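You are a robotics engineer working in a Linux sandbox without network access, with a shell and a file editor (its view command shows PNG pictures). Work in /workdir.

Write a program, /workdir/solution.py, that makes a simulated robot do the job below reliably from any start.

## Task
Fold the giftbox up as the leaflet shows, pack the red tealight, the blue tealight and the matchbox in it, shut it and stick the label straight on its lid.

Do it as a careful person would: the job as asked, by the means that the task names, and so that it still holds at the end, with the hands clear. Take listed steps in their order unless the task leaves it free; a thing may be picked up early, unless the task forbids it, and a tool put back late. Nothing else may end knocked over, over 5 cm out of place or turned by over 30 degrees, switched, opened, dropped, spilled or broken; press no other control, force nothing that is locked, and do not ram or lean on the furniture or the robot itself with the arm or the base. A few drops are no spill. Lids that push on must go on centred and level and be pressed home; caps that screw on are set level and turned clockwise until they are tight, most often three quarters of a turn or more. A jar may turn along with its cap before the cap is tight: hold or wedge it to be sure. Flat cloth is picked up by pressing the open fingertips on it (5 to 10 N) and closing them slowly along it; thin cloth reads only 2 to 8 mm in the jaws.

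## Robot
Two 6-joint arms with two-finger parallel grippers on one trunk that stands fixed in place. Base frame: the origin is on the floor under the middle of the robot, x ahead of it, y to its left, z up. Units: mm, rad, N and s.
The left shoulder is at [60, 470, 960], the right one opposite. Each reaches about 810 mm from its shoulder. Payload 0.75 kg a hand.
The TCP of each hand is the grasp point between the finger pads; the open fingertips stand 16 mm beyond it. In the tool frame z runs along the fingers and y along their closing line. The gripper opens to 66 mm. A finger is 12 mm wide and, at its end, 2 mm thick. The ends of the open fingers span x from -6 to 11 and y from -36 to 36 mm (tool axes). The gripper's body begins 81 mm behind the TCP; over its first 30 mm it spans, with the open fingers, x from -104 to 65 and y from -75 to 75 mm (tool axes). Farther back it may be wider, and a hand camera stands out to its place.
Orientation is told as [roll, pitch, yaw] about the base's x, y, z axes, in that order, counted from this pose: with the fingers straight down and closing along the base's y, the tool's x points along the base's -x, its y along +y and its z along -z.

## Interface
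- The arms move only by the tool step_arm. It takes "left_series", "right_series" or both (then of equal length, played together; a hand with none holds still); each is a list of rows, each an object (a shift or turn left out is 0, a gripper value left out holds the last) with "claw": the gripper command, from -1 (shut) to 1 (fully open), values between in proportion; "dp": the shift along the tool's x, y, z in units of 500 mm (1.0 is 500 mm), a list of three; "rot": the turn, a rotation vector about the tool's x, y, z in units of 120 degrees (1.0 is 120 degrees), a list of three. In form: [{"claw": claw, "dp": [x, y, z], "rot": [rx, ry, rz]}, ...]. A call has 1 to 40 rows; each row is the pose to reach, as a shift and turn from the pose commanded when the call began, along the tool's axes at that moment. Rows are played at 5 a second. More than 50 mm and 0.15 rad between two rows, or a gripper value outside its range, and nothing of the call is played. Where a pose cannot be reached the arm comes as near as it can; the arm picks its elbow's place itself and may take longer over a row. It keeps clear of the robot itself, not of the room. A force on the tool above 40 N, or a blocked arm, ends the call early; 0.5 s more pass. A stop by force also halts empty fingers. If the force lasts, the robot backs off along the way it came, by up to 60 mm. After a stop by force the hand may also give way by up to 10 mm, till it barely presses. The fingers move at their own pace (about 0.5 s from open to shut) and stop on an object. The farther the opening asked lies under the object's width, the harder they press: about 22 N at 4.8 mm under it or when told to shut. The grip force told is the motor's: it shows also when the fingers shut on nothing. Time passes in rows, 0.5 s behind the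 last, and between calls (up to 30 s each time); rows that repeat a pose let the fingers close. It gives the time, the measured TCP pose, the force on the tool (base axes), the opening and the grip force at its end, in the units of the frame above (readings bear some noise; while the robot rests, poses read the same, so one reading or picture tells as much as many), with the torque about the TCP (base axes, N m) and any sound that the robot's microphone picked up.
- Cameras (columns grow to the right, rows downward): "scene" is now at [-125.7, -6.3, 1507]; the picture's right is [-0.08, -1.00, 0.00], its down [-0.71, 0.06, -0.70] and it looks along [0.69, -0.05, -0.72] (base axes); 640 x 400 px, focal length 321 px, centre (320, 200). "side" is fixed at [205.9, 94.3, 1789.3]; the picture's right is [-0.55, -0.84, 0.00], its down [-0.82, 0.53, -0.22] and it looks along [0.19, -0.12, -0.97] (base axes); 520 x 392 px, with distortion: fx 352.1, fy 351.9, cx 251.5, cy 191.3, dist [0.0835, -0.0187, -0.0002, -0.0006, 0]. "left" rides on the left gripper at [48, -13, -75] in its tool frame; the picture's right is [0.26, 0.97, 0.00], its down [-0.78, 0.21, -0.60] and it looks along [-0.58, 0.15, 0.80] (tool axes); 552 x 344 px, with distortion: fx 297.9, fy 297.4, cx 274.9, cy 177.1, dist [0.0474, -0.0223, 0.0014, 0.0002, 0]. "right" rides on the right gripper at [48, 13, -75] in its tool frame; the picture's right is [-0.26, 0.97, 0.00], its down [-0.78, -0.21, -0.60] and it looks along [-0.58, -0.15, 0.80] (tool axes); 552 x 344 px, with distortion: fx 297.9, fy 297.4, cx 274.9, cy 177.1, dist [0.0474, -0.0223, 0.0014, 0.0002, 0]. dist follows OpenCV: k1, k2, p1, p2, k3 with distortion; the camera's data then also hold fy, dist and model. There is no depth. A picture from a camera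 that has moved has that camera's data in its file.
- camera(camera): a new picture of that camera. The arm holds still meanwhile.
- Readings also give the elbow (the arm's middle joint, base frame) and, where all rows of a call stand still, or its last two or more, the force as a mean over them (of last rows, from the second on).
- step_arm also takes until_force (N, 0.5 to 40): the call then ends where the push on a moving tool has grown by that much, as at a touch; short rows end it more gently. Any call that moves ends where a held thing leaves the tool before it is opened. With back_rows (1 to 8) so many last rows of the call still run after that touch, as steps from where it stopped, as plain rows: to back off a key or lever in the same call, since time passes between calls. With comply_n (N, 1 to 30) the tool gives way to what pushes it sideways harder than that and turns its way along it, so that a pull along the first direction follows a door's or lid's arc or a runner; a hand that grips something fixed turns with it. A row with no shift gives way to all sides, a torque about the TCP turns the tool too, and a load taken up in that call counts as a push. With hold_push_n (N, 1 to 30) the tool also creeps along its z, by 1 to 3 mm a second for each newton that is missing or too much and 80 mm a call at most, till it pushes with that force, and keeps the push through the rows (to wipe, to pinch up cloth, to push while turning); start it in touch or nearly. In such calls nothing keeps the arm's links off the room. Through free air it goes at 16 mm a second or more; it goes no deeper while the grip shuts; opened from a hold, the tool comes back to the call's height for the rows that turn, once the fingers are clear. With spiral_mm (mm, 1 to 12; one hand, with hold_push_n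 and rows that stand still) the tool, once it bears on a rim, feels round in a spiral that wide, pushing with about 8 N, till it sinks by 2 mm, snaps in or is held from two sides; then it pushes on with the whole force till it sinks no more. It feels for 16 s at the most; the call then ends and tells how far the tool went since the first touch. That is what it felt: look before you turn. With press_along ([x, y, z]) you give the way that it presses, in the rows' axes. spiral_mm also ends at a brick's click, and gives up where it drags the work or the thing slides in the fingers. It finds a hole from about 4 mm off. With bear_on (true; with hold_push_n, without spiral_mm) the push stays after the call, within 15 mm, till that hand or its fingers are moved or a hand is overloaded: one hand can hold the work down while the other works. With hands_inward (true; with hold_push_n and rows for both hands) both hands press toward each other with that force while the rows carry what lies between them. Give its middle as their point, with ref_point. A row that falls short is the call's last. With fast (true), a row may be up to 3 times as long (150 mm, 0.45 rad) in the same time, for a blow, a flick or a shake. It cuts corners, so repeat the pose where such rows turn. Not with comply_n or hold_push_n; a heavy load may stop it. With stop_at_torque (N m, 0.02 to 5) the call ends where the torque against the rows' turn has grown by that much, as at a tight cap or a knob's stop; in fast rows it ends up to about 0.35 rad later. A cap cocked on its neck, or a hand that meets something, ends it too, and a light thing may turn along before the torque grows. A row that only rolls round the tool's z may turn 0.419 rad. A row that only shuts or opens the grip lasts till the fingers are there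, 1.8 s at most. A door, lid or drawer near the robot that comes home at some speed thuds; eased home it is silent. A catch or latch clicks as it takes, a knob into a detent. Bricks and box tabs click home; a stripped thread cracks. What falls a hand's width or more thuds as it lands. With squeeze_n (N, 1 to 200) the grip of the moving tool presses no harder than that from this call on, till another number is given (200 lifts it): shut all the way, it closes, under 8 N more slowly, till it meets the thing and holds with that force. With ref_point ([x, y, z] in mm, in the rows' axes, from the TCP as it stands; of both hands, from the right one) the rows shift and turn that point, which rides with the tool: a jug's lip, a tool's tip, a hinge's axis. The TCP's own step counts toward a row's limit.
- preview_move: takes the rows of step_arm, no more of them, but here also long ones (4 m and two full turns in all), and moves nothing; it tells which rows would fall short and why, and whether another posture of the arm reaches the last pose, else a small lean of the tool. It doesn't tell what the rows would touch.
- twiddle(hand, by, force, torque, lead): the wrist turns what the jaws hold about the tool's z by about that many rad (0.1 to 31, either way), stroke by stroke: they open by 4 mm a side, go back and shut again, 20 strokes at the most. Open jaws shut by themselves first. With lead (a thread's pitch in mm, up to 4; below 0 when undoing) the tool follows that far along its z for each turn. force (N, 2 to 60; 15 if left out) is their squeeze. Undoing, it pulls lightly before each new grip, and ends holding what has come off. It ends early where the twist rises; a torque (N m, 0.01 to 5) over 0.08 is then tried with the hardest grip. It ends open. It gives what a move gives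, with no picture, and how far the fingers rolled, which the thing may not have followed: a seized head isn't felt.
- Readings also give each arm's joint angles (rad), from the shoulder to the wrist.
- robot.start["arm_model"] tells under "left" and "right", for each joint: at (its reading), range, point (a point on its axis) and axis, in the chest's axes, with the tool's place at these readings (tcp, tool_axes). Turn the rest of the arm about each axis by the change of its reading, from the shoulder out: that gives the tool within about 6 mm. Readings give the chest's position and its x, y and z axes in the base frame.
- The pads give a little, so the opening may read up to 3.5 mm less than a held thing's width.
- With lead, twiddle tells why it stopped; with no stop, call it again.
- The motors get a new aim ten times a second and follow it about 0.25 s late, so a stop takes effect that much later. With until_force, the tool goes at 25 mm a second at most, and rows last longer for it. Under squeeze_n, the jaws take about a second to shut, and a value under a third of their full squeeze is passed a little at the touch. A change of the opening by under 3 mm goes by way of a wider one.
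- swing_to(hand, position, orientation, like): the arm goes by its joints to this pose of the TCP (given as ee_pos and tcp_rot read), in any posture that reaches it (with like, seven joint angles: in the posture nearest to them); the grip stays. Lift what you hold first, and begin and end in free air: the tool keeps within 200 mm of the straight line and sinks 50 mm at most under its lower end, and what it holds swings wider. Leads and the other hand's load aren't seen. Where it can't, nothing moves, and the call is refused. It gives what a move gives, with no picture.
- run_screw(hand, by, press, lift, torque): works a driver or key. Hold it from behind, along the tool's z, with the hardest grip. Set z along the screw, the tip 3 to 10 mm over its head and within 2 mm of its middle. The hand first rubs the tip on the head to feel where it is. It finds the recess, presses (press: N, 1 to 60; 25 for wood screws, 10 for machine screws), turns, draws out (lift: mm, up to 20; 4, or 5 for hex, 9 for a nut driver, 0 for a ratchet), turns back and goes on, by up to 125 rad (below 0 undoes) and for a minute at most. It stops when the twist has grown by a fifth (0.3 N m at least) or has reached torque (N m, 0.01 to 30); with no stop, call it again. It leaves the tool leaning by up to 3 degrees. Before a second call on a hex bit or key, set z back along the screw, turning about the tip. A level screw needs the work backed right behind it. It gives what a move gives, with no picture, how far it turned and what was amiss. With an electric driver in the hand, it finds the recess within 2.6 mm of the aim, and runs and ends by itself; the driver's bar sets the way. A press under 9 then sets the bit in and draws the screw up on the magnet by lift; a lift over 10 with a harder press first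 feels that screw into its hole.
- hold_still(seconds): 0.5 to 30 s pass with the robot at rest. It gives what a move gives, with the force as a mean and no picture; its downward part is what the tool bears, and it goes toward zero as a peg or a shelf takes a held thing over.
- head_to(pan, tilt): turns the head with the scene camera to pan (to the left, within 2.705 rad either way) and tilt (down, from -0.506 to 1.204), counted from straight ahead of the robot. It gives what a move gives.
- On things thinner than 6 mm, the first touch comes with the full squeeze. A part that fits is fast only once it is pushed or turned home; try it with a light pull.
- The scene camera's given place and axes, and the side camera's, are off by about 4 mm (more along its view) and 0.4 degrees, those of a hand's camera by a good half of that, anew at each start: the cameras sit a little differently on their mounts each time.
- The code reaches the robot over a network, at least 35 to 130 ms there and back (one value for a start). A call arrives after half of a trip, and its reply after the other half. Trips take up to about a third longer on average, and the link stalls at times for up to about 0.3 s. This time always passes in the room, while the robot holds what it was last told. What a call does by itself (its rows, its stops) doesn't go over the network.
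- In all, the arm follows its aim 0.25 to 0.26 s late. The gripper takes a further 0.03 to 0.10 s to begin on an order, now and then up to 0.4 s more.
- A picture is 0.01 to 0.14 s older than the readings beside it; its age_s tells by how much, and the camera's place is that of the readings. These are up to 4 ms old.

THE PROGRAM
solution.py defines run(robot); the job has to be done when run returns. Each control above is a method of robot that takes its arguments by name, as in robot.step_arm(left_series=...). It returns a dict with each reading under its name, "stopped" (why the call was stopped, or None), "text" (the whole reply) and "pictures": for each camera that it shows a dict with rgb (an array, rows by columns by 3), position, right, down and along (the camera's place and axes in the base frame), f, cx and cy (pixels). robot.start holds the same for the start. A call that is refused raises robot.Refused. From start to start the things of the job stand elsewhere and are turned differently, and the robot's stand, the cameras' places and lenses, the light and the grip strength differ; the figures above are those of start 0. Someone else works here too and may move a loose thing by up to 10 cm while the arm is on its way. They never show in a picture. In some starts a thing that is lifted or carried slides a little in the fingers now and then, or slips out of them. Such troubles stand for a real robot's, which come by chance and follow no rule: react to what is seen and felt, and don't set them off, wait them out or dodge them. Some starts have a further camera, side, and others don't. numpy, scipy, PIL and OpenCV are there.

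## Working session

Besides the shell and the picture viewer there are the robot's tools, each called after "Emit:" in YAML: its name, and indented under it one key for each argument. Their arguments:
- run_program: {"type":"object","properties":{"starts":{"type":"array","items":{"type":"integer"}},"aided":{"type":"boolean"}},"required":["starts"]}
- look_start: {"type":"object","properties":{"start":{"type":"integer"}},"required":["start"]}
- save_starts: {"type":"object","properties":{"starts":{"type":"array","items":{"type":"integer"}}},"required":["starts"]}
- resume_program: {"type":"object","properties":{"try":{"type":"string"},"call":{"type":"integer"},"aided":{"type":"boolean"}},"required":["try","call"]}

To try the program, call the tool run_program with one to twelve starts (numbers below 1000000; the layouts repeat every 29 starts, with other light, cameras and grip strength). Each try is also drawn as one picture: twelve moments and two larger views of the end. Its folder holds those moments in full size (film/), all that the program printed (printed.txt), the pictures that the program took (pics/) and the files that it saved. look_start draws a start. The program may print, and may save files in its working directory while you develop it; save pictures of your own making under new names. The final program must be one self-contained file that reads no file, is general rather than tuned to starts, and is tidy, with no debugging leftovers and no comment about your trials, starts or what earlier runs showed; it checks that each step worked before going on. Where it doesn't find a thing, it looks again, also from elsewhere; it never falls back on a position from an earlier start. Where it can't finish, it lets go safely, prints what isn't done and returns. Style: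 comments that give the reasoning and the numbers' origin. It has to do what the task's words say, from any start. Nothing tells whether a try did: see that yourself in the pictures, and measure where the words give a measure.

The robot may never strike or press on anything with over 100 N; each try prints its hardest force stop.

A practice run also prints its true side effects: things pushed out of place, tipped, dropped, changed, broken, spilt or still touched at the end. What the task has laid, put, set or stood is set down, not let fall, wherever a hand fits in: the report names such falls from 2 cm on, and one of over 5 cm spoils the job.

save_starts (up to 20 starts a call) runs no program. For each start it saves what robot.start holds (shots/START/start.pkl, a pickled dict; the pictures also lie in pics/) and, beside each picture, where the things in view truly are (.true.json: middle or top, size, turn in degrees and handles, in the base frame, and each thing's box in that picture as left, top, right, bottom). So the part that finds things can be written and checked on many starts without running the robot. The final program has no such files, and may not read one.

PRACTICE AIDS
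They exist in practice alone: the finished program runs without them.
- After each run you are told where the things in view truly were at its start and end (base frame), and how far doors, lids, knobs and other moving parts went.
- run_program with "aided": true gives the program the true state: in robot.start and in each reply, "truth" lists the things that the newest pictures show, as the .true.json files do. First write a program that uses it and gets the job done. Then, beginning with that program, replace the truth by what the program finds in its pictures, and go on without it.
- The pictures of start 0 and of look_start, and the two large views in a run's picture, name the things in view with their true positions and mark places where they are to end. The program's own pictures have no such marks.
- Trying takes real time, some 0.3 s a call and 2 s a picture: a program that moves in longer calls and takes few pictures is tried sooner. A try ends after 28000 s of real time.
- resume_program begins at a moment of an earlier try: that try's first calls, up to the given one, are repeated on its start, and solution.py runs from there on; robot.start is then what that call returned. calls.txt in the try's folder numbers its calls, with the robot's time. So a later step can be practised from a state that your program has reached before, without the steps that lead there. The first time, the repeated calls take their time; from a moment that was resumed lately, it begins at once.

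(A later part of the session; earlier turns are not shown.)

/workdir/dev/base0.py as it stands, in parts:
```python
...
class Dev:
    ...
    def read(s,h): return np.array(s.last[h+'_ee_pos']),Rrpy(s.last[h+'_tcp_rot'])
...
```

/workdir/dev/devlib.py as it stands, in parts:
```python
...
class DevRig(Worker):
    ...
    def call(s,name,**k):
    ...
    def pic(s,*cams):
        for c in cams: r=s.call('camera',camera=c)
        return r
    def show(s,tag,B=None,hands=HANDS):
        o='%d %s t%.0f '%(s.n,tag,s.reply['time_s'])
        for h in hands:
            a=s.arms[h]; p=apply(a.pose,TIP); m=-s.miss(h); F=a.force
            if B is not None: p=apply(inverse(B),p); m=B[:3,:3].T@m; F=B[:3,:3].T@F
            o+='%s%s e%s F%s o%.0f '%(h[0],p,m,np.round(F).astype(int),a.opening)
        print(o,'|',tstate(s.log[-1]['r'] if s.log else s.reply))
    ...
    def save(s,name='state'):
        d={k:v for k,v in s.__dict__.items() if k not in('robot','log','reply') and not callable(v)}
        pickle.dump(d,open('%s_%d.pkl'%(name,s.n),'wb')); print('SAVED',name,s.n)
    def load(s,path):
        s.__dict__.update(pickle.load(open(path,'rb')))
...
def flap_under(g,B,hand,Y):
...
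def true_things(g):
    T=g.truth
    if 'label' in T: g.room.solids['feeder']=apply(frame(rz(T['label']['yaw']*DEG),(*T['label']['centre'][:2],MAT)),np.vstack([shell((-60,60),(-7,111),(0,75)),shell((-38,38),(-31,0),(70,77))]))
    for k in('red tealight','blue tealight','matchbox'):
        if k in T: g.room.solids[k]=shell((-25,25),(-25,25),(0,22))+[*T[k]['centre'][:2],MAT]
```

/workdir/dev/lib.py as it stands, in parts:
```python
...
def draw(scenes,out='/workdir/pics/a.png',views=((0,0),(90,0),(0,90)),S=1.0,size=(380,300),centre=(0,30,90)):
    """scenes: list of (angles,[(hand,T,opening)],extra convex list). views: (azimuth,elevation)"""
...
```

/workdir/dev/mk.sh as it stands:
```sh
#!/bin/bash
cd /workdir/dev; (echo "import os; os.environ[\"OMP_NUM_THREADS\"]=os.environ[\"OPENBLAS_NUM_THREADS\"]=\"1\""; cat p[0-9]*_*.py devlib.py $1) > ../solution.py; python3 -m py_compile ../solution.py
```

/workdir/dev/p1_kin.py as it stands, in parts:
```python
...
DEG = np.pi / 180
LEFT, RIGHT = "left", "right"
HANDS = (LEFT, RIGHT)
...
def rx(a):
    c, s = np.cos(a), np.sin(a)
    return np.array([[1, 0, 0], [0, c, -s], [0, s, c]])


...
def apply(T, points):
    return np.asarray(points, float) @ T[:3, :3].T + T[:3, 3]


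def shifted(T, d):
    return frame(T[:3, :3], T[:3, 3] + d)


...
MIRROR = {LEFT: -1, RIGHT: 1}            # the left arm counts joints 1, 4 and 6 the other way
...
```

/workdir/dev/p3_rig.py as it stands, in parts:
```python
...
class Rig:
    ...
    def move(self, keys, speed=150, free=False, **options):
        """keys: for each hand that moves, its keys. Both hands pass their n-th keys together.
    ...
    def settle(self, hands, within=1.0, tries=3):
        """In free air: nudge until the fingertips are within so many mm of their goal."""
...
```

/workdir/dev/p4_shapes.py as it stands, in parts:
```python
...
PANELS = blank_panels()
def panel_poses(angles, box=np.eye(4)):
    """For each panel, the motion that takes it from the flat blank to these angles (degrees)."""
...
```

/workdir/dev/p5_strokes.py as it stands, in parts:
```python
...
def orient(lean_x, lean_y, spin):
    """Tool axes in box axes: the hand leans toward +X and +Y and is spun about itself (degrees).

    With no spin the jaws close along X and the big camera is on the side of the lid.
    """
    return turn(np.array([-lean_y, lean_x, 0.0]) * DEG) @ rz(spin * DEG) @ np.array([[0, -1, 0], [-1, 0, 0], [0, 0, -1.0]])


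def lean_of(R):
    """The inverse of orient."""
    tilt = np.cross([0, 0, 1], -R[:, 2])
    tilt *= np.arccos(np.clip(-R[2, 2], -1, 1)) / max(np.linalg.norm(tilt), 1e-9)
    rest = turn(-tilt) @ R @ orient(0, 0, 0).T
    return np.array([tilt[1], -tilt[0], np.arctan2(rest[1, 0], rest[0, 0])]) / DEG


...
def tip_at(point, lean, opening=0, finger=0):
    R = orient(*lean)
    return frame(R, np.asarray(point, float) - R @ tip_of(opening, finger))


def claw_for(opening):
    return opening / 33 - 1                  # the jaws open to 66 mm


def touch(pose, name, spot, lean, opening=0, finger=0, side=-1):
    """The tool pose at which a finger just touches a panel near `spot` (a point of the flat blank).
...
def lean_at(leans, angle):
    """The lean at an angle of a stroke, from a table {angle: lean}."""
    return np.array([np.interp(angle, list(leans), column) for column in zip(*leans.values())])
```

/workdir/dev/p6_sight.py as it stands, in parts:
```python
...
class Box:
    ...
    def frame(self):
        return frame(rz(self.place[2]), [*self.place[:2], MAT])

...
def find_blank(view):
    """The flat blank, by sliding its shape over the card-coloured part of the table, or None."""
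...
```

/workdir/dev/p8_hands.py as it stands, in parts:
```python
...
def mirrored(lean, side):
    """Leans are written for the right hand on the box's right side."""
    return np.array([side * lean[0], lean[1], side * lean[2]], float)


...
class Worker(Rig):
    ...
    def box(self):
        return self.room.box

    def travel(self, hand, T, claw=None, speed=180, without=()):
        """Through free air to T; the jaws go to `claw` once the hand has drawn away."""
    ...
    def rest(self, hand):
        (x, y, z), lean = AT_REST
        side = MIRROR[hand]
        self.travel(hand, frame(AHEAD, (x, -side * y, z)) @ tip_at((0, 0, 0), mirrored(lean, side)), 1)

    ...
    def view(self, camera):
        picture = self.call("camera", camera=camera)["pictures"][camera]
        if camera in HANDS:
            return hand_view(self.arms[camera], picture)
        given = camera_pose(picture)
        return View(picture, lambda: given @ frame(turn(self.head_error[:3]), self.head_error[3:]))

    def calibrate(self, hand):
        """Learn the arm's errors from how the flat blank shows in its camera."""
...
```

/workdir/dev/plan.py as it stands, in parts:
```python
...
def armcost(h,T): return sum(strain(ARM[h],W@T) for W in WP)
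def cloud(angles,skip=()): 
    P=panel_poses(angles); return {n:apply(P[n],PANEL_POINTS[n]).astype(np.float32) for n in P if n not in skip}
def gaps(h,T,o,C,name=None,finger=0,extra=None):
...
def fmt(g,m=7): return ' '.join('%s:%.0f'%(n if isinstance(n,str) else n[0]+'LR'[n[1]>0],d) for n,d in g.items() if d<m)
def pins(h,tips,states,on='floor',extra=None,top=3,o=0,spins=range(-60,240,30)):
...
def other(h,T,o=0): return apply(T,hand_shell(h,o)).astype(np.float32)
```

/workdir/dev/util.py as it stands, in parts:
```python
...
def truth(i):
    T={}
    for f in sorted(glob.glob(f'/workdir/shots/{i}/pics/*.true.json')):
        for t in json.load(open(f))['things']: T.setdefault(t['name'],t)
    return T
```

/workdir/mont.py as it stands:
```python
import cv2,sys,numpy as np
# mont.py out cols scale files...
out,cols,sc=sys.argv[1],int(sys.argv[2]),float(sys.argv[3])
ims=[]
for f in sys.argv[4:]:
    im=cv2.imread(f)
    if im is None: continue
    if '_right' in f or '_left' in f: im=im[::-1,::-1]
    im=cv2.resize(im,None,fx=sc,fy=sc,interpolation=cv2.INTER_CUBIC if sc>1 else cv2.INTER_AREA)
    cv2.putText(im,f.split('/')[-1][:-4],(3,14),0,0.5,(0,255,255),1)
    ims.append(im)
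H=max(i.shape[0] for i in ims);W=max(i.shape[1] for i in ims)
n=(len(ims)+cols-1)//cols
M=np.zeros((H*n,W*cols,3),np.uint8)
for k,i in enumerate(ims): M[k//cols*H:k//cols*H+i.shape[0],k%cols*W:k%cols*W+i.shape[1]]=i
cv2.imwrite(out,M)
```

```bash
cd /workdir/dev; cat > e21.py <<'EOF'
def run(robot):
    g=DevRig(robot); true_things(g)
    for h in HANDS: g.rest(h)
    g.call('head_to',pan=0,tilt=0.88); v=g.view('scene'); g.room.box=find_blank(v); true_things(g); print(g.box.place[:2],g.box.place[2]/DEG,g.truth['giftbox']['centre'])
    for h in HANDS:
        print(h,g.calibrate(h),g.arms[h].error[:6]/DEG,g.arms[h].error[6:9]); g.rest(h)
    g.save(); B=g.box.frame
    F=lambda x,y,z:B[:3,:3]@np.array([x,y,z],float)
    dpin(g,(20,0),(25,0,0))
    g.travel(LEFT,B@tip_at((-190,0,60),(-12,0,0)),1)
    P=flap_under(g,B,LEFT,0)
    g.move({LEFT:[(P(205,2,30,o),o/33-1) for o in(56,46,36,28,22,18,18)]+[(P(205+(181-205)*t,2+24*t,30,18*(1-t)),18*(1-t)/33-1) for t in np.linspace(0,1,7)]},speed=60); g.show('pinch',B,[LEFT])
    g.move({LEFT:[B@grip(0,0,d=26),B@grip(0,0,d=26,al=85)]},speed=40); g.show('steep',B,[LEFT]); g.save()
    G=grip(15,15,al=85); regrip(g,B@grip(0,0,d=26,al=85),B@G)
    g.box['top',-1]=10; g.box['inner',-1]=75
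    unpin(g); dpin(g,(20,-75),(10,0,150),24)
    for a in(15,26,34,42,50):
        g.move({LEFT:[B@roll(a,-46,G,2)]},speed=60); g.show('roll %d'%a,B,[LEFT])
    g.pic('scene')
    g.move({LEFT:[B@roll(35,-46,G),B@roll(22,-46,G)]},speed=80); g.show('down',B,[LEFT])
    unpin(g)
    g.move({LEFT:[B@roll(10,-46,G),B@roll(0,-46,G)]},speed=80); g.show('flat',B,[LEFT]); g.box['front']=22
    dpin(g,(50,25),(20,0,120))
    T=g.arms[LEFT].goal
    g.move({LEFT:[(T,1),T,T,shifted(T,F(-10,0,0)),shifted(T,F(-10,0,50))]},speed=80); g.show('let go',B,[LEFT]); g.pic('scene','left','right')
    g.save()
EOF
cat >> devlib.py <<'EOF'
def grip(skew,Y,out=0,al=70,d=24):
    PT=panel_poses({('top',-1):10,('inner',-1):al-10})['inner',-1]
    u=PT[:3,:3]@[-np.cos(skew*DEG),np.sin(skew*DEG),0]; n=PT[:3,2]
    R=np.column_stack([np.cross(n,-u),n,-u]); R=R if R[1,0]<0 else R*[-1,-1,1]
    return frame(R,apply(PT,[-168-d,Y,1])+u*out-R@[4.5,0,12])
def roll(a,y,G,lift=0):
    p=np.array([0,y,1.]); R=rx(a*DEG); return frame(R,p-R@p+R@[0,0,lift])@G
def regrip(g,A,B):
    g.move({LEFT:[(A,claw_for(14)),A,A,B,B,B,(B,-1),B,B]},speed=100); g.show('regrip',g.box.frame,[LEFT])
def dpin(g,xy,lean,force=22,hand=RIGHT,opening=0):
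    H=lambda z:g.box.frame@tip_at((*xy,z),mirrored(lean,MIRROR[hand]))
    g.travel(hand,H(22),claw_for(opening)); g.move({hand:[H(10)]},free=True); g.settle([hand])
    g.move({hand:[H(4),(H(4),None,np.array([0,0,-force]))]},speed=30); g.show('pin',g.box.frame,[hand])
def unpin(g,hand=RIGHT):
    T=g.arms[hand].goal; g.move({hand:[T,shifted(T,[0,0,18])]},speed=60)
EOF
./mk.sh e21.py
```

```text
(no output)
```

Emit:
run_program:
  starts: [13]
  aided: true

```text
start 13: the program ran to its end; ended at 131 s after 84 calls; force stops 0; side effects: giftbox is still touched; picture: runs/027_start13/film.png
truly, at the start (base frame, mm): giftbox middle [386.0, -19.0, 749.0], turned -90.0 degrees; red tealight middle [321.0, 325.0, 759.0], turned -3.0 degrees; giftbox inside top [390.0, -19.0, 750.0], turned -90.0 degrees; blue tealight middle [585.0, 296.0, 759.0], turned 100.0 degrees; matchbox middle [468.0, 309.0, 756.0], turned -104.0 degrees; label middle [441.0, -324.0, 823.0], turned -90.0 degrees; giftbox front wall middle [317.0, -19.0, 749.0], turned to 0.0 degrees (shut 90.0, open 0.0); giftbox right front ear middle [319.0, -152.0, 749.0], turned to -0.0 degrees (shut 90.0, open 0.0); giftbox right outer wall middle [387.0, -159.0, 749.0], turned to 0.0 degrees (shut 90.0, open 0.0); giftbox left inner wall middle [386.0, 171.0, 749.0], turned to -0.0 degrees (shut 90.0, open 0.0); giftbox right wall top middle [387.0, -185.0, 749.0], turned to -0.0 degrees (shut 90.0, open 0.0); giftbox left wall top middle [386.0, 146.0, 749.0], turned to -0.0 degrees (shut 90.0, open 0.0); giftbox right inner wall middle [387.0, -210.0, 749.0], turned to -0.0 degrees (shut 90.0, open 0.0); giftbox left outer wall middle [386.0, 120.0, 749.0], turned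 to 0.0 degrees (shut 90.0, open 0.0); giftbox back wall middle [456.0, -19.0, 749.0], turned to -0.0 degrees (shut 90.0, open 0.0); giftbox right back ear middle [454.0, -152.0, 749.0], turned to 0.0 degrees (shut 90.0, open 0.0)
truly, at the end (base frame, mm): giftbox middle [388.0, -19.0, 749.0], turned -90.0 degrees; red tealight middle [321.0, 325.0, 759.0], turned -3.0 degrees; giftbox inside top [392.0, -19.0, 750.0], turned -90.0 degrees; blue tealight middle [585.0, 296.0, 759.0], turned 100.0 degrees; matchbox middle [468.0, 309.0, 756.0], turned -104.0 degrees; label middle [441.0, -324.0, 823.0], turned -90.0 degrees; green project board middle [452.0, -19.0, 744.0], turned -90.0 degrees; giftbox left inner wall middle [387.0, 165.0, 765.0], turned to 39.6 degrees (shut 90.0, open 0.0); giftbox back wall middle [458.0, -19.0, 749.0], turned to 0.4 degrees (shut 90.0, open 0.0); giftbox left wall top middle [388.0, 146.0, 750.0], turned to 1.3 degrees (shut 90.0, open 0.0); giftbox right outer wall middle [389.0, -159.0, 749.0], turned to 0.6 degrees (shut 90.0, open 0.0); giftbox left outer wall middle [388.0, 120.0, 749.0], turned to 0.8 degrees (shut 90.0, open 0.0); giftbox right back ear middle [457.0, -152.0, 749.0], turned to 0.1 degrees (shut 90.0, open 0.0); giftbox front wall middle [321.0, -20.0, 758.0], turned to 21.6 degrees (shut 90.0, open 0.0); giftbox left back ear middle [455.0, 114.0, 749.0], turned to 0.0 degrees (shut 90.0, open 0.0); giftbox right wall top middle [389.0, -184.0, 749.0], turned to -0.0 degrees (shut 90.0, open 0.0)
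truly, parts that move: giftbox front wall turns from 90 (shut) to 0 (open) degrees: 0 at the start, 0 to 49.6 on the way, 21.6 at the end; giftbox right front ear turns from 90 (shut) to 0 (open) degrees: -0 at the start, -0 to 0.1 on the way, 0.1 at the end; giftbox right outer wall turns from 90 (shut) to 0 (open) degrees: 0 at the start, 0 to 0.6 on the way, 0.6 at the end; giftbox left inner wall turns from 90 (shut) to 0 (open) degrees: -0 at the start, -0 to 84.1 on the way, 39.6 at the end; giftbox right wall top turns from 90 (shut) to 0 (open) degrees: -0 at the start, -0 to -0 on the way, -0 at the end; giftbox left wall top turns from 90 (shut) to 0 (open) degrees: -0 at the start, -0 to 13.5 on the way, 1.3 at the end; giftbox right inner wall turns from 90 (shut) to 0 (open) degrees: -0 at the start, -0 to -0 on the way, -0 at the end; giftbox left outer wall turns from 90 (shut) to 0 (open) degrees: 0 at the start, -0.1 to 8 on the way, 0.8 at the end
 cal right 0 1.00
   29 cal right 1 0.97
   31 cal right 2 0.97
   33 cal right 3 0.95
   35 cal right 4 0.94
   37 cal right 5 0.96
   39 cal right 6 1.00
   41 cal right 7 0.95
right 0.9605263157894737 [-0.1 -0.5  0.7  1.3 -0.6 -0.9] [-0.6 -1.2 -2.1]
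SAVED state 42
46 pin t74 r[19.9 -0.4  3.5] e[-0.1 -0.4 -0.5] F[ 4 -3 18] o0  | box [386 -19 749] -90 t0
53 lifted t84 l[-190.6    2.    14. ] e[-0.8  1.3  0.2] F[ 3  4 -2] o66  | Lin 0.5, Lout 1.0, Lwall top 0.5, box [387 -19 749] -90 t0
55 under t88 l[-184.     5.4   17.1] e[-4.6  4.7 -0.4] F[-7 -5  9] o66  | Lin 1.4, Lout 2.6, Lwall top 1.6, box [387 -19 749] -90 t0
56 pinch t92 l[-181.4    1.9   27.4] e[-0.4  1.2  1.4] F[-2  1 -2] o1  | Lin 44, Lout 2.8, Lwall top 14, box [387 -19 749] -90 t0
57 steep t95 l[-170.4    2.9   27.2] e[-0.6  2.2  3.4] F[-6 -5  7] o1  | Lin 84, Lwall top 1.3, box [387 -19 749] -90 t0
SAVED state 57
58 regrip t98 l[-169.7   15.    22.3] e[-0.   0.3  0.5] F[-3 -4  1] o1  | Lin 70, Lout 5.4, Lwall top 8.9, box [387 -19 749] -90 t0
65 pin t110 r[ 19.8 -76.3   3.9] e[-0.2 -1.3 -0.1] F[ 0 -1 25] o0  | Lin 71, Lout 5.1, Lwall top 8.6, box [388 -19 749] -90 t0
66 roll 15 t112 l[-169.2    7.7   38.9] e[0.4 1.  0.3] F[ 3  5 -3] o1  | Lin 69, Lout 7.9, Lwall top 7.9, box [386 -19 761] -90 t15, f 15
67 roll 26 t113 l[-169.1   -0.4   48.3] e[0.6 1.1 0.3] F[ 4  5 -2] o1  | Lin 70, Lout 7.7, Lwall top 7.9, Rout 0.4, box [383 -19 769] -90 t26, f 26
68 roll 34 t114 l[-168.9   -7.4   54. ] e[0.7 1.  0.2] F[ 4  3 -2] o1  | Lin 69, Lout 8.0, Lwall top 7.9, Rout 0.5, box [380 -19 774] -90 t34, f 34
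69 roll 42 t115 l[-169.3  -15.2   58.3] e[ 0.3  0.9 -0.1] F[ 4  2 -2] o1  | Lin 70, Lout 7.4, Lwall top 7.8, Rout 0.6, box [376 -19 780] -90 t42, f 42
70 roll 50 t116 l[-169.4  -22.9   61.4] e[ 0.3  1.6 -0.7] F[ 3  2 -4] o1  | Lin 71, Lout 6.5, Lwall top 7.8, Rout 0.6, box [372 -19 784] -90 t50, f 50
72 down t118 l[-169.9    4.2   41.6] e[-0.2  1.8 -1.3] F[-3 -3  2] o1  | Lin 74, Lout 3.3, Lwall top 7.8, Rout 0.6, box [385 -19 766] -90 t22, f 22
74 flat t122 l[-169.8   15.4   22. ] e[-0.1  0.7  0.3] F[-3 -5  2] o1  | Lin 72, Lout 4.6, Lwall top 7.8, Rout 0.6, box [388 -19 749] -90 t1, f 22
80 pin t128 r[49.1 24.4  4.5] e[-0.9 -0.6  0.5] F[ 1 -1 20] o0  | Lin 72, Lout 4.6, Lwall top 7.8, Rout 0.6, b 0.5, box [388 -19 749] -90 t0, f 22
81 let go t131 l[-179.1   16.8   70.5] e[ 0.5  2.2 -1.3] F[ 1  0 -3] o66  | Lin 40, Lout 0.8, Lwall top 1.3, Rout 0.6, b 0.4, box [388 -19 749] -90 t0, f 22
SAVED state 84
```

```bash
cd /workdir/dev; cat >> devlib.py <<'EOF'
def skey(g,hand,crease,panel,spot,a,leans,opening=0,finger=0,off=0,push=0,inward=0,side=-1,dx=0):
    s=MIRROR[hand]; P=panel_poses({**g.box.angles,crease:a})[panel]; B=g.box.frame
    T=touch(P,panel,spot,mirrored(lean_at(leans,a),s),opening,finger*s,side)
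    way=P[:3,:3]@[*PANELS[panel][2],0]
    return (B@shifted(T,side*P[:3,2]*off+[dx,0,0]),claw_for(opening),B[:3,:3]@(-side*P[:3,2]*push-way*inward))
def arc(a,b,step=8): return np.linspace(a,b,int(abs(b-a)/step)+2)[1:]
EOF
cat > e22.py <<'EOF'
def run(robot):
    g=DevRig(robot); g.load('/workdir/runs/027_start13/state_84.pkl'); B=g.box.frame
    F=lambda x,y,z:B[:3,:3]@np.array([x,y,z],float)
    g.box['top',-1]=1; g.box['inner',-1]=40; g.box.place[0]+=2;B=g.box.frame
    leans={22:(1,-27,90),50:(1,-18,90),75:(1,-12,90),100:(4,-10,90),142:(4,-10,90)}
    K=lambda a,**k:skey(g,LEFT,'front','front',(-60,-84),a,leans,66,1,**k)
    T=K(22)[0]
    g.travel(LEFT,shifted(T,F(0,-10,25)),1); g.move({LEFT:[shifted(T,F(0,-8,0))]},free=True); g.settle([LEFT]); g.show('at',B,[LEFT])
    g.move({LEFT:[T,K(22,inward=3)]},speed=30); g.show('edge',B,[LEFT])
    a=22
    for b in(45,70,100,125,142):
        g.move({LEFT:[K(x,push=2.3,inward=np.interp(x,[50,90],[3,0])) for x in arc(a,b)]},speed=60); g.show('to %d'%b,B,[LEFT]); a=b
    g.move({LEFT:[K(x,push=4) for x in (145,148)]},speed=60); g.show('to 148',B,[LEFT]); g.pic('scene')
    g.move({LEFT:[K(x) for x in arc(148,70)]},speed=80); g.show('back',B,[LEFT])
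    g.move({LEFT:[shifted(g.arms[LEFT].goal,F(0,0,40))]},speed=80); g.show('up',B,[LEFT]); g.box['front']=85; g.pic('scene','left')
    g.save()
EOF
./mk.sh e22.py
```

```text
(no output)
```

Emit:
resume_program:
  try: "027_start13"
  call: 84
  aided: true

```text
start 13: the program crashed; ended at 131 s after 0 calls; force stops 0; side effects: giftbox is still touched; picture: runs/028_start13/film.png
truly, at the start (base frame, mm): giftbox middle [386.0, -19.0, 749.0], turned -90.0 degrees; red tealight middle [321.0, 325.0, 759.0], turned -3.0 degrees; giftbox inside top [390.0, -19.0, 750.0], turned -90.0 degrees; blue tealight middle [585.0, 296.0, 759.0], turned 100.0 degrees; matchbox middle [468.0, 309.0, 756.0], turned -104.0 degrees; label middle [441.0, -324.0, 823.0], turned -90.0 degrees; giftbox front wall middle [317.0, -19.0, 749.0], turned to 0.0 degrees (shut 90.0, open 0.0); giftbox right front ear middle [319.0, -152.0, 749.0], turned to -0.0 degrees (shut 90.0, open 0.0); giftbox right outer wall middle [387.0, -159.0, 749.0], turned to 0.0 degrees (shut 90.0, open 0.0); giftbox left inner wall middle [386.0, 171.0, 749.0], turned to -0.0 degrees (shut 90.0, open 0.0); giftbox right wall top middle [387.0, -185.0, 749.0], turned to -0.0 degrees (shut 90.0, open 0.0); giftbox left wall top middle [386.0, 146.0, 749.0], turned to -0.0 degrees (shut 90.0, open 0.0); giftbox right inner wall middle [387.0, -210.0, 749.0], turned to -0.0 degrees (shut 90.0, open 0.0); giftbox left outer wall middle [386.0, 120.0, 749.0], turned to 0.0 degrees (shut 90.0, open 0.0); giftbox back wall middle [456.0, -19.0, 749.0], turned to -0.0 degrees (shut 90.0, open 0.0); giftbox right back ear middle [454.0, -152.0, 749.0], turned to 0.0 degrees (shut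 90.0, open 0.0)
truly, at the end (base frame, mm): giftbox middle [388.0, -19.0, 749.0], turned -90.0 degrees; red tealight middle [321.0, 325.0, 759.0], turned -3.0 degrees; giftbox inside top [392.0, -19.0, 750.0], turned -90.0 degrees; blue tealight middle [585.0, 296.0, 759.0], turned 100.0 degrees; matchbox middle [468.0, 309.0, 756.0], turned -104.0 degrees; label middle [441.0, -324.0, 823.0], turned -90.0 degrees; green project board middle [452.0, -19.0, 744.0], turned -90.0 degrees; giftbox back wall middle [458.0, -19.0, 749.0], turned to 0.2 degrees (shut 90.0, open 0.0); giftbox left inner wall middle [387.0, 166.0, 764.0], turned to 38.2 degrees (shut 90.0, open 0.0); giftbox left wall top middle [387.0, 146.0, 750.0], turned to 1.2 degrees (shut 90.0, open 0.0); giftbox right outer wall middle [389.0, -158.0, 749.0], turned to 0.6 degrees (shut 90.0, open 0.0); giftbox right back ear middle [457.0, -151.0, 749.0], turned to 0.2 degrees (shut 90.0, open 0.0); giftbox left outer wall middle [387.0, 120.0, 749.0], turned to 0.6 degrees (shut 90.0, open 0.0); giftbox front wall middle [320.0, -19.0, 758.0], turned to 21.5 degrees (shut 90.0, open 0.0); giftbox left back ear middle [455.0, 114.0, 749.0], turned to 0.2 degrees (shut 90.0, open 0.0); giftbox right wall top middle [389.0, -184.0, 749.0], turned to -0.0 degrees (shut 90.0, open 0.0)
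truly, parts that move: giftbox front wall turns from 90 (shut) to 0 (open) degrees: 0 at the start, 0 to 49.7 on the way, 21.5 at the end; giftbox right front ear turns from 90 (shut) to 0 (open) degrees: -0 at the start, -0 to 0.2 on the way, 0.2 at the end; giftbox right outer wall turns from 90 (shut) to 0 (open) degrees: 0 at the start, 0 to 0.6 on the way, 0.6 at the end; giftbox left inner wall turns from 90 (shut) to 0 (open) degrees: -0 at the start, -0 to 79.5 on the way, 38.2 at the end; giftbox right wall top turns from 90 (shut) to 0 (open) degrees: -0 at the start, -0 to -0 on the way, -0 at the end; giftbox left wall top turns from 90 (shut) to 0 (open) degrees: -0 at the start, -0 to 12.7 on the way, 1.2 at the end; giftbox right inner wall turns from 90 (shut) to 0 (open) degrees: -0 at the start, -0 to -0 on the way, -0 at the end; giftbox left outer wall turns from 90 (shut) to 0 (open) degrees: 0 at the start, -0.1 to 9.2 on the way, 0.6 at the end
Traceback (most recent call last):
  File "solution.py", line 1103, in run
    g=DevRig(robot); g.load('/workdir/runs/027_start13/state_84.pkl'); B=g.box.frame
  File "solution.py", line 997, in __init__
    def __init__(s,robot): s.log=[]; s.n=0; s.truth={short(t['name']):dict(t,n=0) for t in robot.start.get('truth',[])}; super().__init__(robot)
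                                                                                                                         ~~~~~~~~~~~~~~~~^^^^^^^
  File "solution.py", line 916, in __init__
    super().__init__(robot)
    ~~~~~~~~~~~~~~~~^^^^^^^
  File "solution.py", line 242, in __init__
    arm.mount = camera_mount(arm.hand, robot.start)
                ~~~~~~~~~~~~^^^^^^^^^^^^^^^^^^^^^^^
  File "solution.py", line 767, in camera_mount
    return frame(axes.T @ camera_pose(reply["pictures"][hand])[:3, :3], [47.8, 12.8 * MIRROR[hand], -74.4])
                                      ~~~~~~~~~~~~~~~~~^^^^^^
KeyError: 'left'
```

```bash
cd /workdir/dev; cat >> devlib.py <<'EOF'
_cm=camera_mount
def camera_mount(hand,reply): return _cm(hand,reply) if hand in reply['pictures'] else None
EOF
./mk.sh e22.py
```

```text
(no output)
```

Emit:
resume_program:
  try: "027_start13"
  call: 84
  aided: true

```text
start 13: the program ran to its end; ended at 153 s after 17 calls; force stops 0; side effects: giftbox is still touched; picture: runs/029_start13/film.png
truly, at the start (base frame, mm): giftbox middle [386.0, -19.0, 749.0], turned -90.0 degrees; red tealight middle [321.0, 325.0, 759.0], turned -3.0 degrees; giftbox inside top [390.0, -19.0, 750.0], turned -90.0 degrees; blue tealight middle [585.0, 296.0, 759.0], turned 100.0 degrees; matchbox middle [468.0, 309.0, 756.0], turned -104.0 degrees; label middle [441.0, -324.0, 823.0], turned -90.0 degrees; giftbox front wall middle [317.0, -19.0, 749.0], turned to 0.0 degrees (shut 90.0, open 0.0); giftbox right front ear middle [319.0, -152.0, 749.0], turned to -0.0 degrees (shut 90.0, open 0.0); giftbox right outer wall middle [387.0, -159.0, 749.0], turned to 0.0 degrees (shut 90.0, open 0.0); giftbox left inner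 wall middle [386.0, 171.0, 749.0], turned to -0.0 degrees (shut 90.0, open 0.0); giftbox right wall top middle [387.0, -185.0, 749.0], turned to -0.0 degrees (shut 90.0, open 0.0); giftbox left wall top middle [386.0, 146.0, 749.0], turned to -0.0 degrees (shut 90.0, open 0.0); giftbox right inner wall middle [387.0, -210.0, 749.0], turned to -0.0 degrees (shut 90.0, open 0.0); giftbox left outer wall middle [386.0, 120.0, 749.0], turned to 0.0 degrees (shut 90.0, open 0.0); giftbox back wall middle [456.0, -19.0, 749.0], turned to -0.0 degrees (shut 90.0, open 0.0); giftbox right back ear middle [454.0, -152.0, 749.0], turned to 0.0 degrees (shut 90.0, open 0.0)
truly, at the end (base frame, mm): giftbox middle [390.0, -20.0, 749.0], turned -90.0 degrees; red tealight middle [321.0, 325.0, 759.0], turned -3.0 degrees; giftbox inside top [394.0, -20.0, 750.0], turned -90.0 degrees; blue tealight middle [585.0, 296.0, 759.0], turned 100.0 degrees; matchbox middle [468.0, 309.0, 756.0], turned -104.0 degrees; label middle [441.0, -324.0, 823.0], turned -90.0 degrees; green project board middle [452.0, -19.0, 744.0], turned -90.0 degrees; giftbox back wall middle [460.0, -20.0, 749.0], turned to 0.1 degrees (shut 90.0, open 0.0); giftbox right outer wall middle [390.0, -160.0, 749.0], turned to 0.5 degrees (shut 90.0, open 0.0); giftbox front wall middle [332.0, -20.0, 769.0], turned to 57.6 degrees (shut 90.0, open 0.0); giftbox right back ear middle [458.0, -153.0, 749.0], turned to 0.2 degrees (shut 90.0, open 0.0); giftbox right front ear middle [333.0, -153.0, 767.0], turned to 0.2 degrees (shut 90.0, open 0.0); giftbox left front ear middle [332.0, 113.0, 767.0], turned to 0.1 degrees (shut 90.0, open 0.0); giftbox right wall top middle [391.0, -185.0, 749.0], turned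 to -0.0 degrees (shut 90.0, open 0.0); giftbox lid middle [528.0, -20.0, 749.0], turned to -0.1 degrees (shut 90.0, open 0.0); giftbox left outer wall middle [390.0, 119.0, 749.0], turned to 0.4 degrees (shut 90.0, open 0.0)
truly, parts that move: giftbox front wall turns from 90 (shut) to 0 (open) degrees: 0 at the start, 0 to 110.6 on the way, 57.6 at the end; giftbox right front ear turns from 90 (shut) to 0 (open) degrees: -0 at the start, -0 to 0.2 on the way, 0.2 at the end; giftbox right outer wall turns from 90 (shut) to 0 (open) degrees: 0 at the start, 0 to 0.6 on the way, 0.5 at the end; giftbox left inner wall turns from 90 (shut) to 0 (open) degrees: -0 at the start, -0 to 38.2 on the way, 38.2 at the end; giftbox right wall top turns from 90 (shut) to 0 (open) degrees: -0 at the start, -0 to -0 on the way, -0 at the end; giftbox left wall top turns from 90 (shut) to 0 (open) degrees: -0 at the start, -0 to 1.2 on the way, 1.2 at the end; giftbox right inner wall turns from 90 (shut) to 0 (open) degrees: -0 at the start, -0 to -0 on the way, -0 at the end; giftbox left outer wall turns from 90 (shut) to 0 (open) degrees: 0 at the start, 0 to 0.6 on the way, 0.4 at the end
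89 at t140 l[-60.1 -61.6  21.8] e[ 0.   0.9 -0.2] F[ 4  2 -3] o66  | Lout 0.6, Rout 0.6, box [388 -19 749] -90 t0, f 22
90 edge t142 l[-59.4 -53.4  20.9] e[ 0.7  1.  -1.1] F[-5 -4  2] o66  | Lout 0.6, Rout 0.6, box [388 -19 749] -90 t0, f 22
91 to 45 t143 l[-61.2 -42.1  33.7] e[-1.1  2.8 -1.5] F[-1 -3 -4] o66  | Lout 0.6, Lwall top 1.2, Rout 0.6, box [388 -19 749] -90 t0, f 47
92 to 70 t144 l[-56.2 -36.2  40.2] e[ 3.9 -7.9 -3.4] F[-6 -8  1] o66  | Lout 0.6, Rout 0.6, box [388 -19 749] -90 t0, f 59
93 to 100 t146 l[-47.6 -21.2  46.1] e[ 12.6 -13.3   1.4] F[ -3 -10   3] o66  | Lout 0.6, Rout 0.5, box [388 -19 749] -90 t0, f 80
94 to 125 t147 l[-43.2  -7.5  46.3] e[ 17.  -15.2   7.2] F[ -8 -12  10] o66  | Lout 0.6, Rout 0.5, box [388 -19 749] -90 t0, f 100
95 to 142 t148 l[-39.   -1.6  45.7] e[ 21.2 -18.   14.1] F[-18 -19  17] o66  | Lout 0.6, Rout 0.5, box [389 -19 749] -90 t0, f 108
96 to 148 t149 l[-37.4   2.2  46.2] e[ 22.8 -16.6  17.7] F[-22 -23  18] o66  | Lout 0.4, Rout 0.5, box [390 -20 749] -90 t0, f 111
98 back t152 l[-56.7 -22.8  49.4] e[3.4 5.6 5.9] F[5 4 1] o66  | Lout 0.4, Rout 0.5, box [390 -20 749] -90 t0, f 76
99 up t153 l[-58.  -26.7  82.9] e[ 2.   1.6 -0.7] F[ 0  1 -3] o66  | Lout 0.4, Rout 0.5, box [390 -20 749] -90 t0, f 58
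SAVED state 101
```

```bash
cd /workdir/dev; cat > t.py <<'EOF'
from plan import *
leans={22:(1,-27,90),50:(1,-18,90),75:(1,-12,90),100:(4,-10,90),142:(4,-10,90)}
def L(a,x=-60):
    P=panel_poses({'front':a})['front']; return touch(P,'front',(x,-84),mirrored(lean_at(leans,a),-1),66,-1)
TR=tip_at((50,25,4),(20,0,120))
for a in(22,50,75,100,125,148):
    print(a,fmt(gaps(LEFT,L(a),66,cloud({'front':a,('inner',-1):40}),'front',-1,other(RIGHT,TR)),15))
draw([({'front':a,('inner',-1):40},[(LEFT,L(a),66),(RIGHT,TR,0)]) for a in(70,140)],size=(480,330))
EOF
OMP_NUM_THREADS=1 python3 t.py; cd ..; python3 mont.py pics/b.png 2 1 runs/029_start13/pics/*scene.png
```

```text
22 
50 other:-3
75 other:-19
100 other:-20
125 other:-21
148 other:-23
```

View /workdir/pics/a.png

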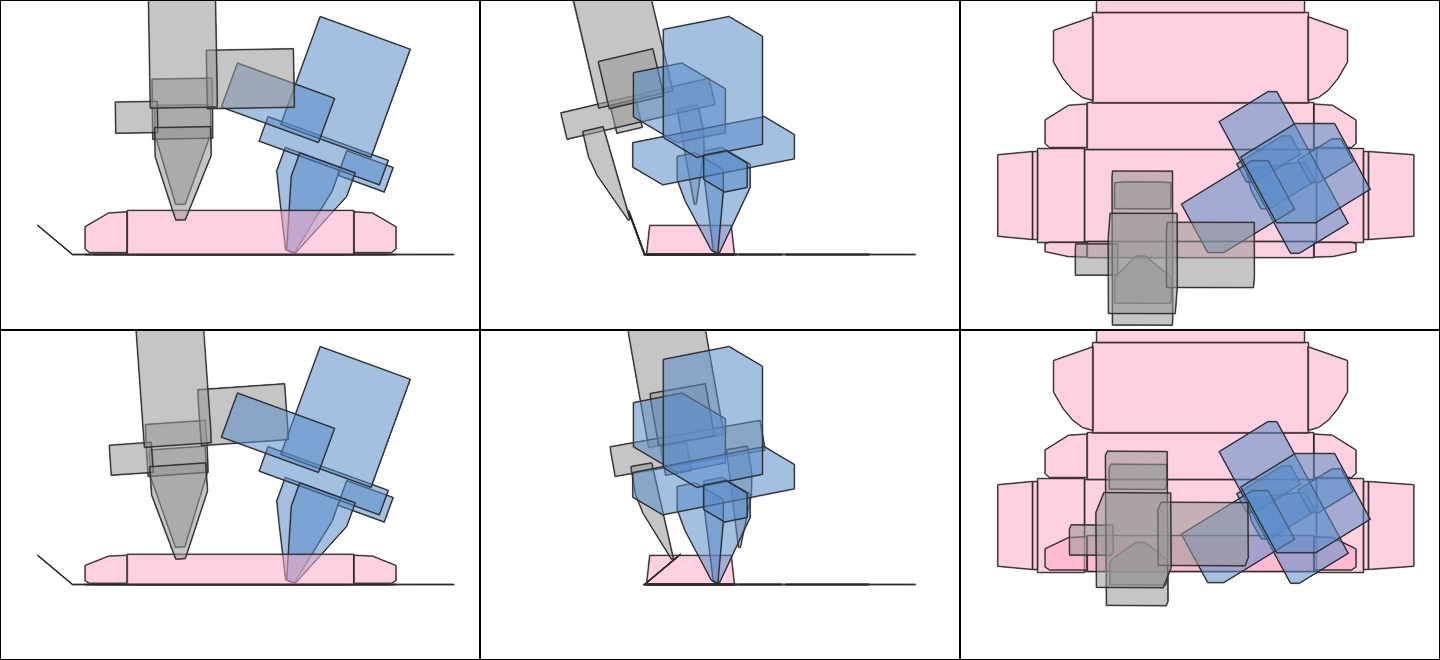

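View /workdir/pics/b.png

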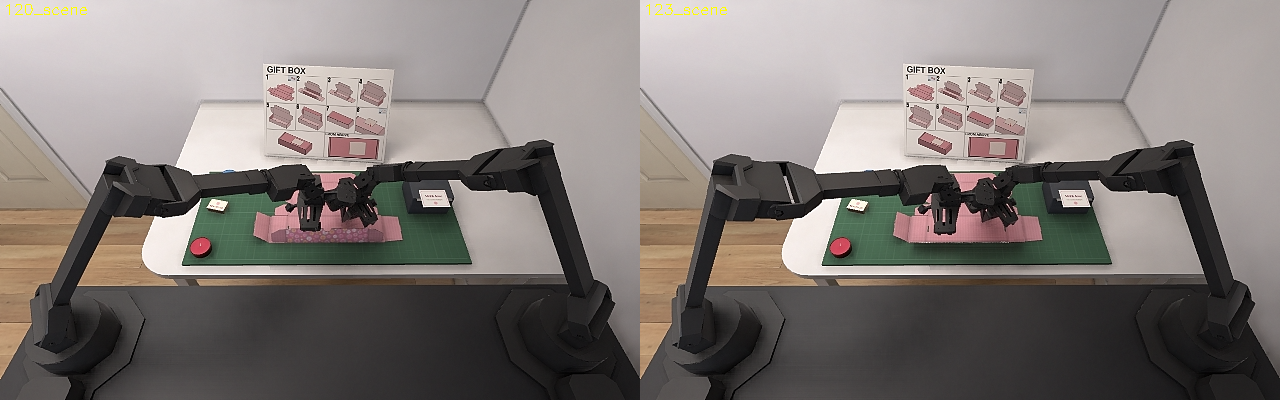

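```bash
cd /workdir/dev; cat > t.py <<'EOF'
from plan import *
leans={22:(1,-27,90),50:(1,-18,90),75:(1,-12,90),100:(4,-10,90),142:(4,-10,90)}
def L(a,x=-60):
    P=panel_poses({'front':a})['front']; return touch(P,'front',(x,-84),mirrored(lean_at(leans,a),-1),66,-1)
ex=np.vstack([other(LEFT,L(a,-75),66) for a in(22,50,75,100,125,148)]+[other(LEFT,grip(15,15,al=85),66)])
pins(RIGHT,[(50,25),(70,25),(90,25)],[{'front':a} for a in(22,60,100,148)],extra=ex,top=4)
EOF
OMP_NUM_THREADS=1 python3 t.py
```

```text
(50, 25) [('0.7', (30, 0, -60), ''), ('0.7', (30, 0, -30), ''), ('1.0', (20, 0, -60), 'other:11'), ('1.2', (20, 0, -30), 'other:11')]
(70, 25) [('0.3', (20, 0, -60), ''), ('0.3', (20, 0, -30), ''), ('0.6', (10, -10, 0), 'other:12'), ('0.7', (30, 0, -60), '')]
(90, 25) [('0.1', (10, 0, -60), ''), ('0.1', (10, 0, -30), ''), ('0.3', (20, 0, -60), ''), ('0.3', (20, 0, -30), '')]
```

```bash
cd /workdir/dev; python3 - <<'EOF'
s=open('e22.py').read()
s=s.replace("    T=K(22)[0]\n","    unpin(g); dpin(g,(70,25),(20,0,-30)); T=K(22)[0]\n").replace("(-60,-84)","(-70,-84)")
open('e22.py','w').write(s)
EOF
./mk.sh e22.py
```

```text
(no output)
```

Emit:
resume_program:
  try: "027_start13"
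  call: 84
  aided: true

```text
start 13: the program ran to its end; ended at 164 s after 24 calls; force stops 0; side effects: giftbox is still touched; picture: runs/030_start13/film.png
truly, at the start (base frame, mm): giftbox middle [386.0, -19.0, 749.0], turned -90.0 degrees; red tealight middle [321.0, 325.0, 759.0], turned -3.0 degrees; giftbox inside top [390.0, -19.0, 750.0], turned -90.0 degrees; blue tealight middle [585.0, 296.0, 759.0], turned 100.0 degrees; matchbox middle [468.0, 309.0, 756.0], turned -104.0 degrees; label middle [441.0, -324.0, 823.0], turned -90.0 degrees; giftbox front wall middle [317.0, -19.0, 749.0], turned to 0.0 degrees (shut 90.0, open 0.0); giftbox right front ear middle [319.0, -152.0, 749.0], turned to -0.0 degrees (shut 90.0, open 0.0); giftbox right outer wall middle [387.0, -159.0, 749.0], turned to 0.0 degrees (shut 90.0, open 0.0); giftbox left inner wall middle [386.0, 171.0, 749.0], turned to -0.0 degrees (shut 90.0, open 0.0); giftbox right wall top middle [387.0, -185.0, 749.0], turned to -0.0 degrees (shut 90.0, open 0.0); giftbox left wall top middle [386.0, 146.0, 749.0], turned to -0.0 degrees (shut 90.0, open 0.0); giftbox right inner wall middle [387.0, -210.0, 749.0], turned to -0.0 degrees (shut 90.0, open 0.0); giftbox left outer wall middle [386.0, 120.0, 749.0], turned to 0.0 degrees (shut 90.0, open 0.0); giftbox back wall middle [456.0, -19.0, 749.0], turned to -0.0 degrees (shut 90.0, open 0.0); giftbox right back ear middle [454.0, -152.0, 749.0], turned to 0.0 degrees (shut 90.0, open 0.0)
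truly, at the end (base frame, mm): giftbox middle [397.0, -15.0, 749.0], turned -94.0 degrees; red tealight middle [321.0, 325.0, 759.0], turned -3.0 degrees; giftbox inside top [401.0, -15.0, 750.0], turned -94.0 degrees; blue tealight middle [585.0, 296.0, 759.0], turned 100.0 degrees; matchbox middle [468.0, 309.0, 756.0], turned -104.0 degrees; label middle [441.0, -324.0, 823.0], turned -90.0 degrees; giftbox right back ear middle [456.0, -152.0, 749.0], turned to 0.2 degrees (shut 90.0, open 0.0); giftbox right outer wall middle [388.0, -154.0, 749.0], turned to 0.1 degrees (shut 90.0, open 0.0); green project board middle [452.0, -19.0, 744.0], turned -90.0 degrees; giftbox back wall middle [467.0, -20.0, 749.0], turned to 0.2 degrees (shut 90.0, open 0.0); giftbox right wall top middle [386.0, -180.0, 749.0], turned to -0.0 degrees (shut 90.0, open 0.0); giftbox front wall middle [342.0, -11.0, 770.0], turned to 65.8 degrees (shut 90.0, open 0.0); giftbox right front ear middle [334.0, -144.0, 769.0], turned to 0.2 degrees (shut 90.0, open 0.0); giftbox left front ear middle [352.0, 121.0, 769.0], turned to 0.1 degrees (shut 90.0, open 0.0); giftbox right inner wall middle [384.0, -205.0, 749.0], turned to -0.0 degrees (shut 90.0, open 0.0); giftbox right lid wing middle [528.0, -149.0, 749.0], turned to 0.0 degrees (shut 90.0, open 0.0)
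truly, parts that move: giftbox front wall turns from 90 (shut) to 0 (open) degrees: 0 at the start, 0 to 130.5 on the way, 65.8 at the end; giftbox right front ear turns from 90 (shut) to 0 (open) degrees: -0 at the start, -0 to 0.2 on the way, 0.2 at the end; giftbox right outer wall turns from 90 (shut) to 0 (open) degrees: 0 at the start, 0 to 0.6 on the way, 0.1 at the end; giftbox left inner wall turns from 90 (shut) to 0 (open) degrees: -0 at the start, -0 to 38.2 on the way, 38.2 at the end; giftbox right wall top turns from 90 (shut) to 0 (open) degrees: -0 at the start, -0 to -0 on the way, -0 at the end; giftbox left wall top turns from 90 (shut) to 0 (open) degrees: -0 at the start, -0 to 1.2 on the way, 1 at the end; giftbox right inner wall turns from 90 (shut) to 0 (open) degrees: -0 at the start, -0 to -0 on the way, -0 at the end; giftbox left outer wall turns from 90 (shut) to 0 (open) degrees: 0 at the start, 0 to 0.6 on the way, 0.1 at the end
91 pin t142 r[70.3 25.9  4. ] e[ 0.3  0.9 -0. ] F[ 5 -4 17] o0  | Lin 38, Lout 0.6, Lwall top 1.2, Rout 0.5, box [388 -19 749] -90 t0
96 at t151 l[-70.7 -60.9  22.5] e[-0.6  1.6  0.5] F[-3 -1  0] o66  | Lout 0.6, Rout 0.5, box [388 -19 749] -90 t0, f 21
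97 edge t152 l[-69.4 -53.2  22.9] e[0.8 1.3 0.9] F[-4 -4  2] o66  | Lout 0.6, Rout 0.5, box [388 -18 749] -90 t0, f 23
98 to 45 t153 l[-73.4 -41.3  33.4] e[-3.3  3.7 -1.8] F[ 0 -1 -6] o66  | b 1.1, box [391 -17 750] -91 t1, f 40
99 to 70 t155 l[-75.3 -29.1  41.6] e[-5.3 -0.7 -1.9] F[-7 -7  0] o66  | b 4.0, box [394 -16 752] -92 t4, f 51
100 to 100 t156 l[-73.4  -9.3  42.8] e[-3.2 -1.3 -1.9] F[-7 -6  0] o66  | b 1.8, box [397 -15 750] -94 t2, f 76
101 to 125 t157 l[-70.5   5.9  39.6] e[-0.3 -1.8  0.5] F[-7 -7  3] o66  | Lwall top 1.0, box [397 -15 749] -94 t0, f 101
102 to 142 t159 l[-68.4  15.9  33.2] e[ 1.8 -0.4  1.5] F[-5 -6  3] o66  | box [397 -15 749] -94 t0, f 122
103 to 148 t160 l[-68.   19.5  30.8] e[2.2 0.7 2.3] F[-3 -5  4] o66  | box [397 -15 749] -94 t0, f 130
105 back t162 l[-71.1 -27.6  44.4] e[-1.1  0.8  0.9] F[ 5  4 -2] o66  | box [397 -15 749] -94 t0, f 66
106 up t164 l[-71.6 -27.2  85.1] e[-1.5  1.2  1.5] F[ 0  0 -2] o66  | box [397 -15 749] -94 t0, f 66
SAVED state 108
```

```bash
cd /workdir/dev; cat > t.py <<'EOF'
from plan import *
for lx,x in((25,-25),(32,-15),(20,-35)):
  leans={22:(lx,-27,90),50:(lx,-18,90),75:(lx,-12,90),100:(lx,-10,90),142:(lx,-10,90)}
  def L(a,x=x):
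    P=panel_poses({'front':a})['front']; R=rx(-lean_at(leans,a)[1]*DEG)@orient(-lx,0,-90); return touch(P,'front',(x,-84),lean_of(R),66,-1)
  print(lx,x,[(a,np.round(lean_of(L(a)[:3,:3])).astype(int).tolist(),round(armcost(LEFT,L(a)),1),fmt(gaps(LEFT,L(a),66,cloud({'front':a,('inner',-1):40}),'front',-1),9)) for a in(22,50,75,100,125,148)])
  ex=np.vstack([other(LEFT,L(a),66) for a in(22,50,75,100,125,148)]+[other(LEFT,grip(15,15,al=85),66)])
  pins(RIGHT,[(15,18),(30,18),(45,18)],[{'front':a} for a in(22,60,100,148)],extra=ex,top=3)
EOF
OMP_NUM_THREADS=1 python3 t.py
```

```text
25 -25 [(22, [-26, -25, -96], np.float64(1.9), ''), (50, [-25, -17, -94], np.float64(1.5), ''), (75, [-25, -11, -93], np.float64(0.3), ''), (100, [-25, -9, -92], 0, ''), (125, [-25, -9, -92], 0, ''), (148, [-25, -9, -92], 0, '')]
(15, 18) [('3.0', (30, 0, 0), 'front:10'), ('4.4', (40, 10, 30), 'front:12'), ('4.8', (30, 0, 30), 'front:9 other:11')]
(30, 18) [('2.2', (30, 0, 0), 'front:10'), ('2.8', (40, 10, 0), 'back earR:13'), ('3.0', (40, 10, 30), 'front:12')]
(45, 18) [('1.1', (20, 0, 0), 'front:12'), ('1.4', (40, 10, 0), ''), ('1.7', (30, 10, -60), '')]
32 -15 [(22, [-33, -24, -98], np.float64(7.6), ''), (50, [-32, -16, -95], np.float64(1.8), ''), (75, [-32, -11, -93], np.float64(0.4), ''), (100, [-32, -9, -93], 0, ''), (125, [-32, -9, -93], 0, ''), (148, [-32, -9, -93], 0, '')]
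(15, 18) [('3.0', (30, 0, 0), 'front:10'), ('4.4', (40, 10, 30), 'front:12'), ('5.2', (30, 0, 30), 'front:9 other:10')]
(30, 18) [('2.2', (30, 0, 0), 'front:10'), ('2.8', (40, 10, 0), 'back earR:13'), ('3.0', (40, 10, 30), 'front:12')]
(45, 18) [('1.1', (20, 0, 0), 'front:12'), ('1.4', (40, 10, 0), ''), ('1.5', (40, 10, 90), '')]
20 -35 [(22, [-21, -26, -95], np.float64(1.2), ''), (50, [-20, -17, -93], np.float64(1.0), ''), (75, [-20, -12, -92], 0, ''), (100, [-20, -10, -92], 0, ''), (125, [-20, -10, -92], 0, ''), (148, [-20, -10, -92], 0, '')]
(15, 18) [('4.0', (30, 0, 0), 'front:10 other:11'), ('4.4', (40, 10, 30), 'front:12'), ('5.1', (30, 0, 30), 'front:9 other:11')]
(30, 18) [('2.2', (30, 0, 0), 'front:10'), ('2.8', (40, 10, 0), 'back earR:13'), ('3.0', (40, 10, 30), 'front:12')]
(45, 18) [('1.1', (20, 0, 0), 'front:12'), ('1.4', (40, 10, 0), ''), ('1.7', (30, 10, -60), '')]
```

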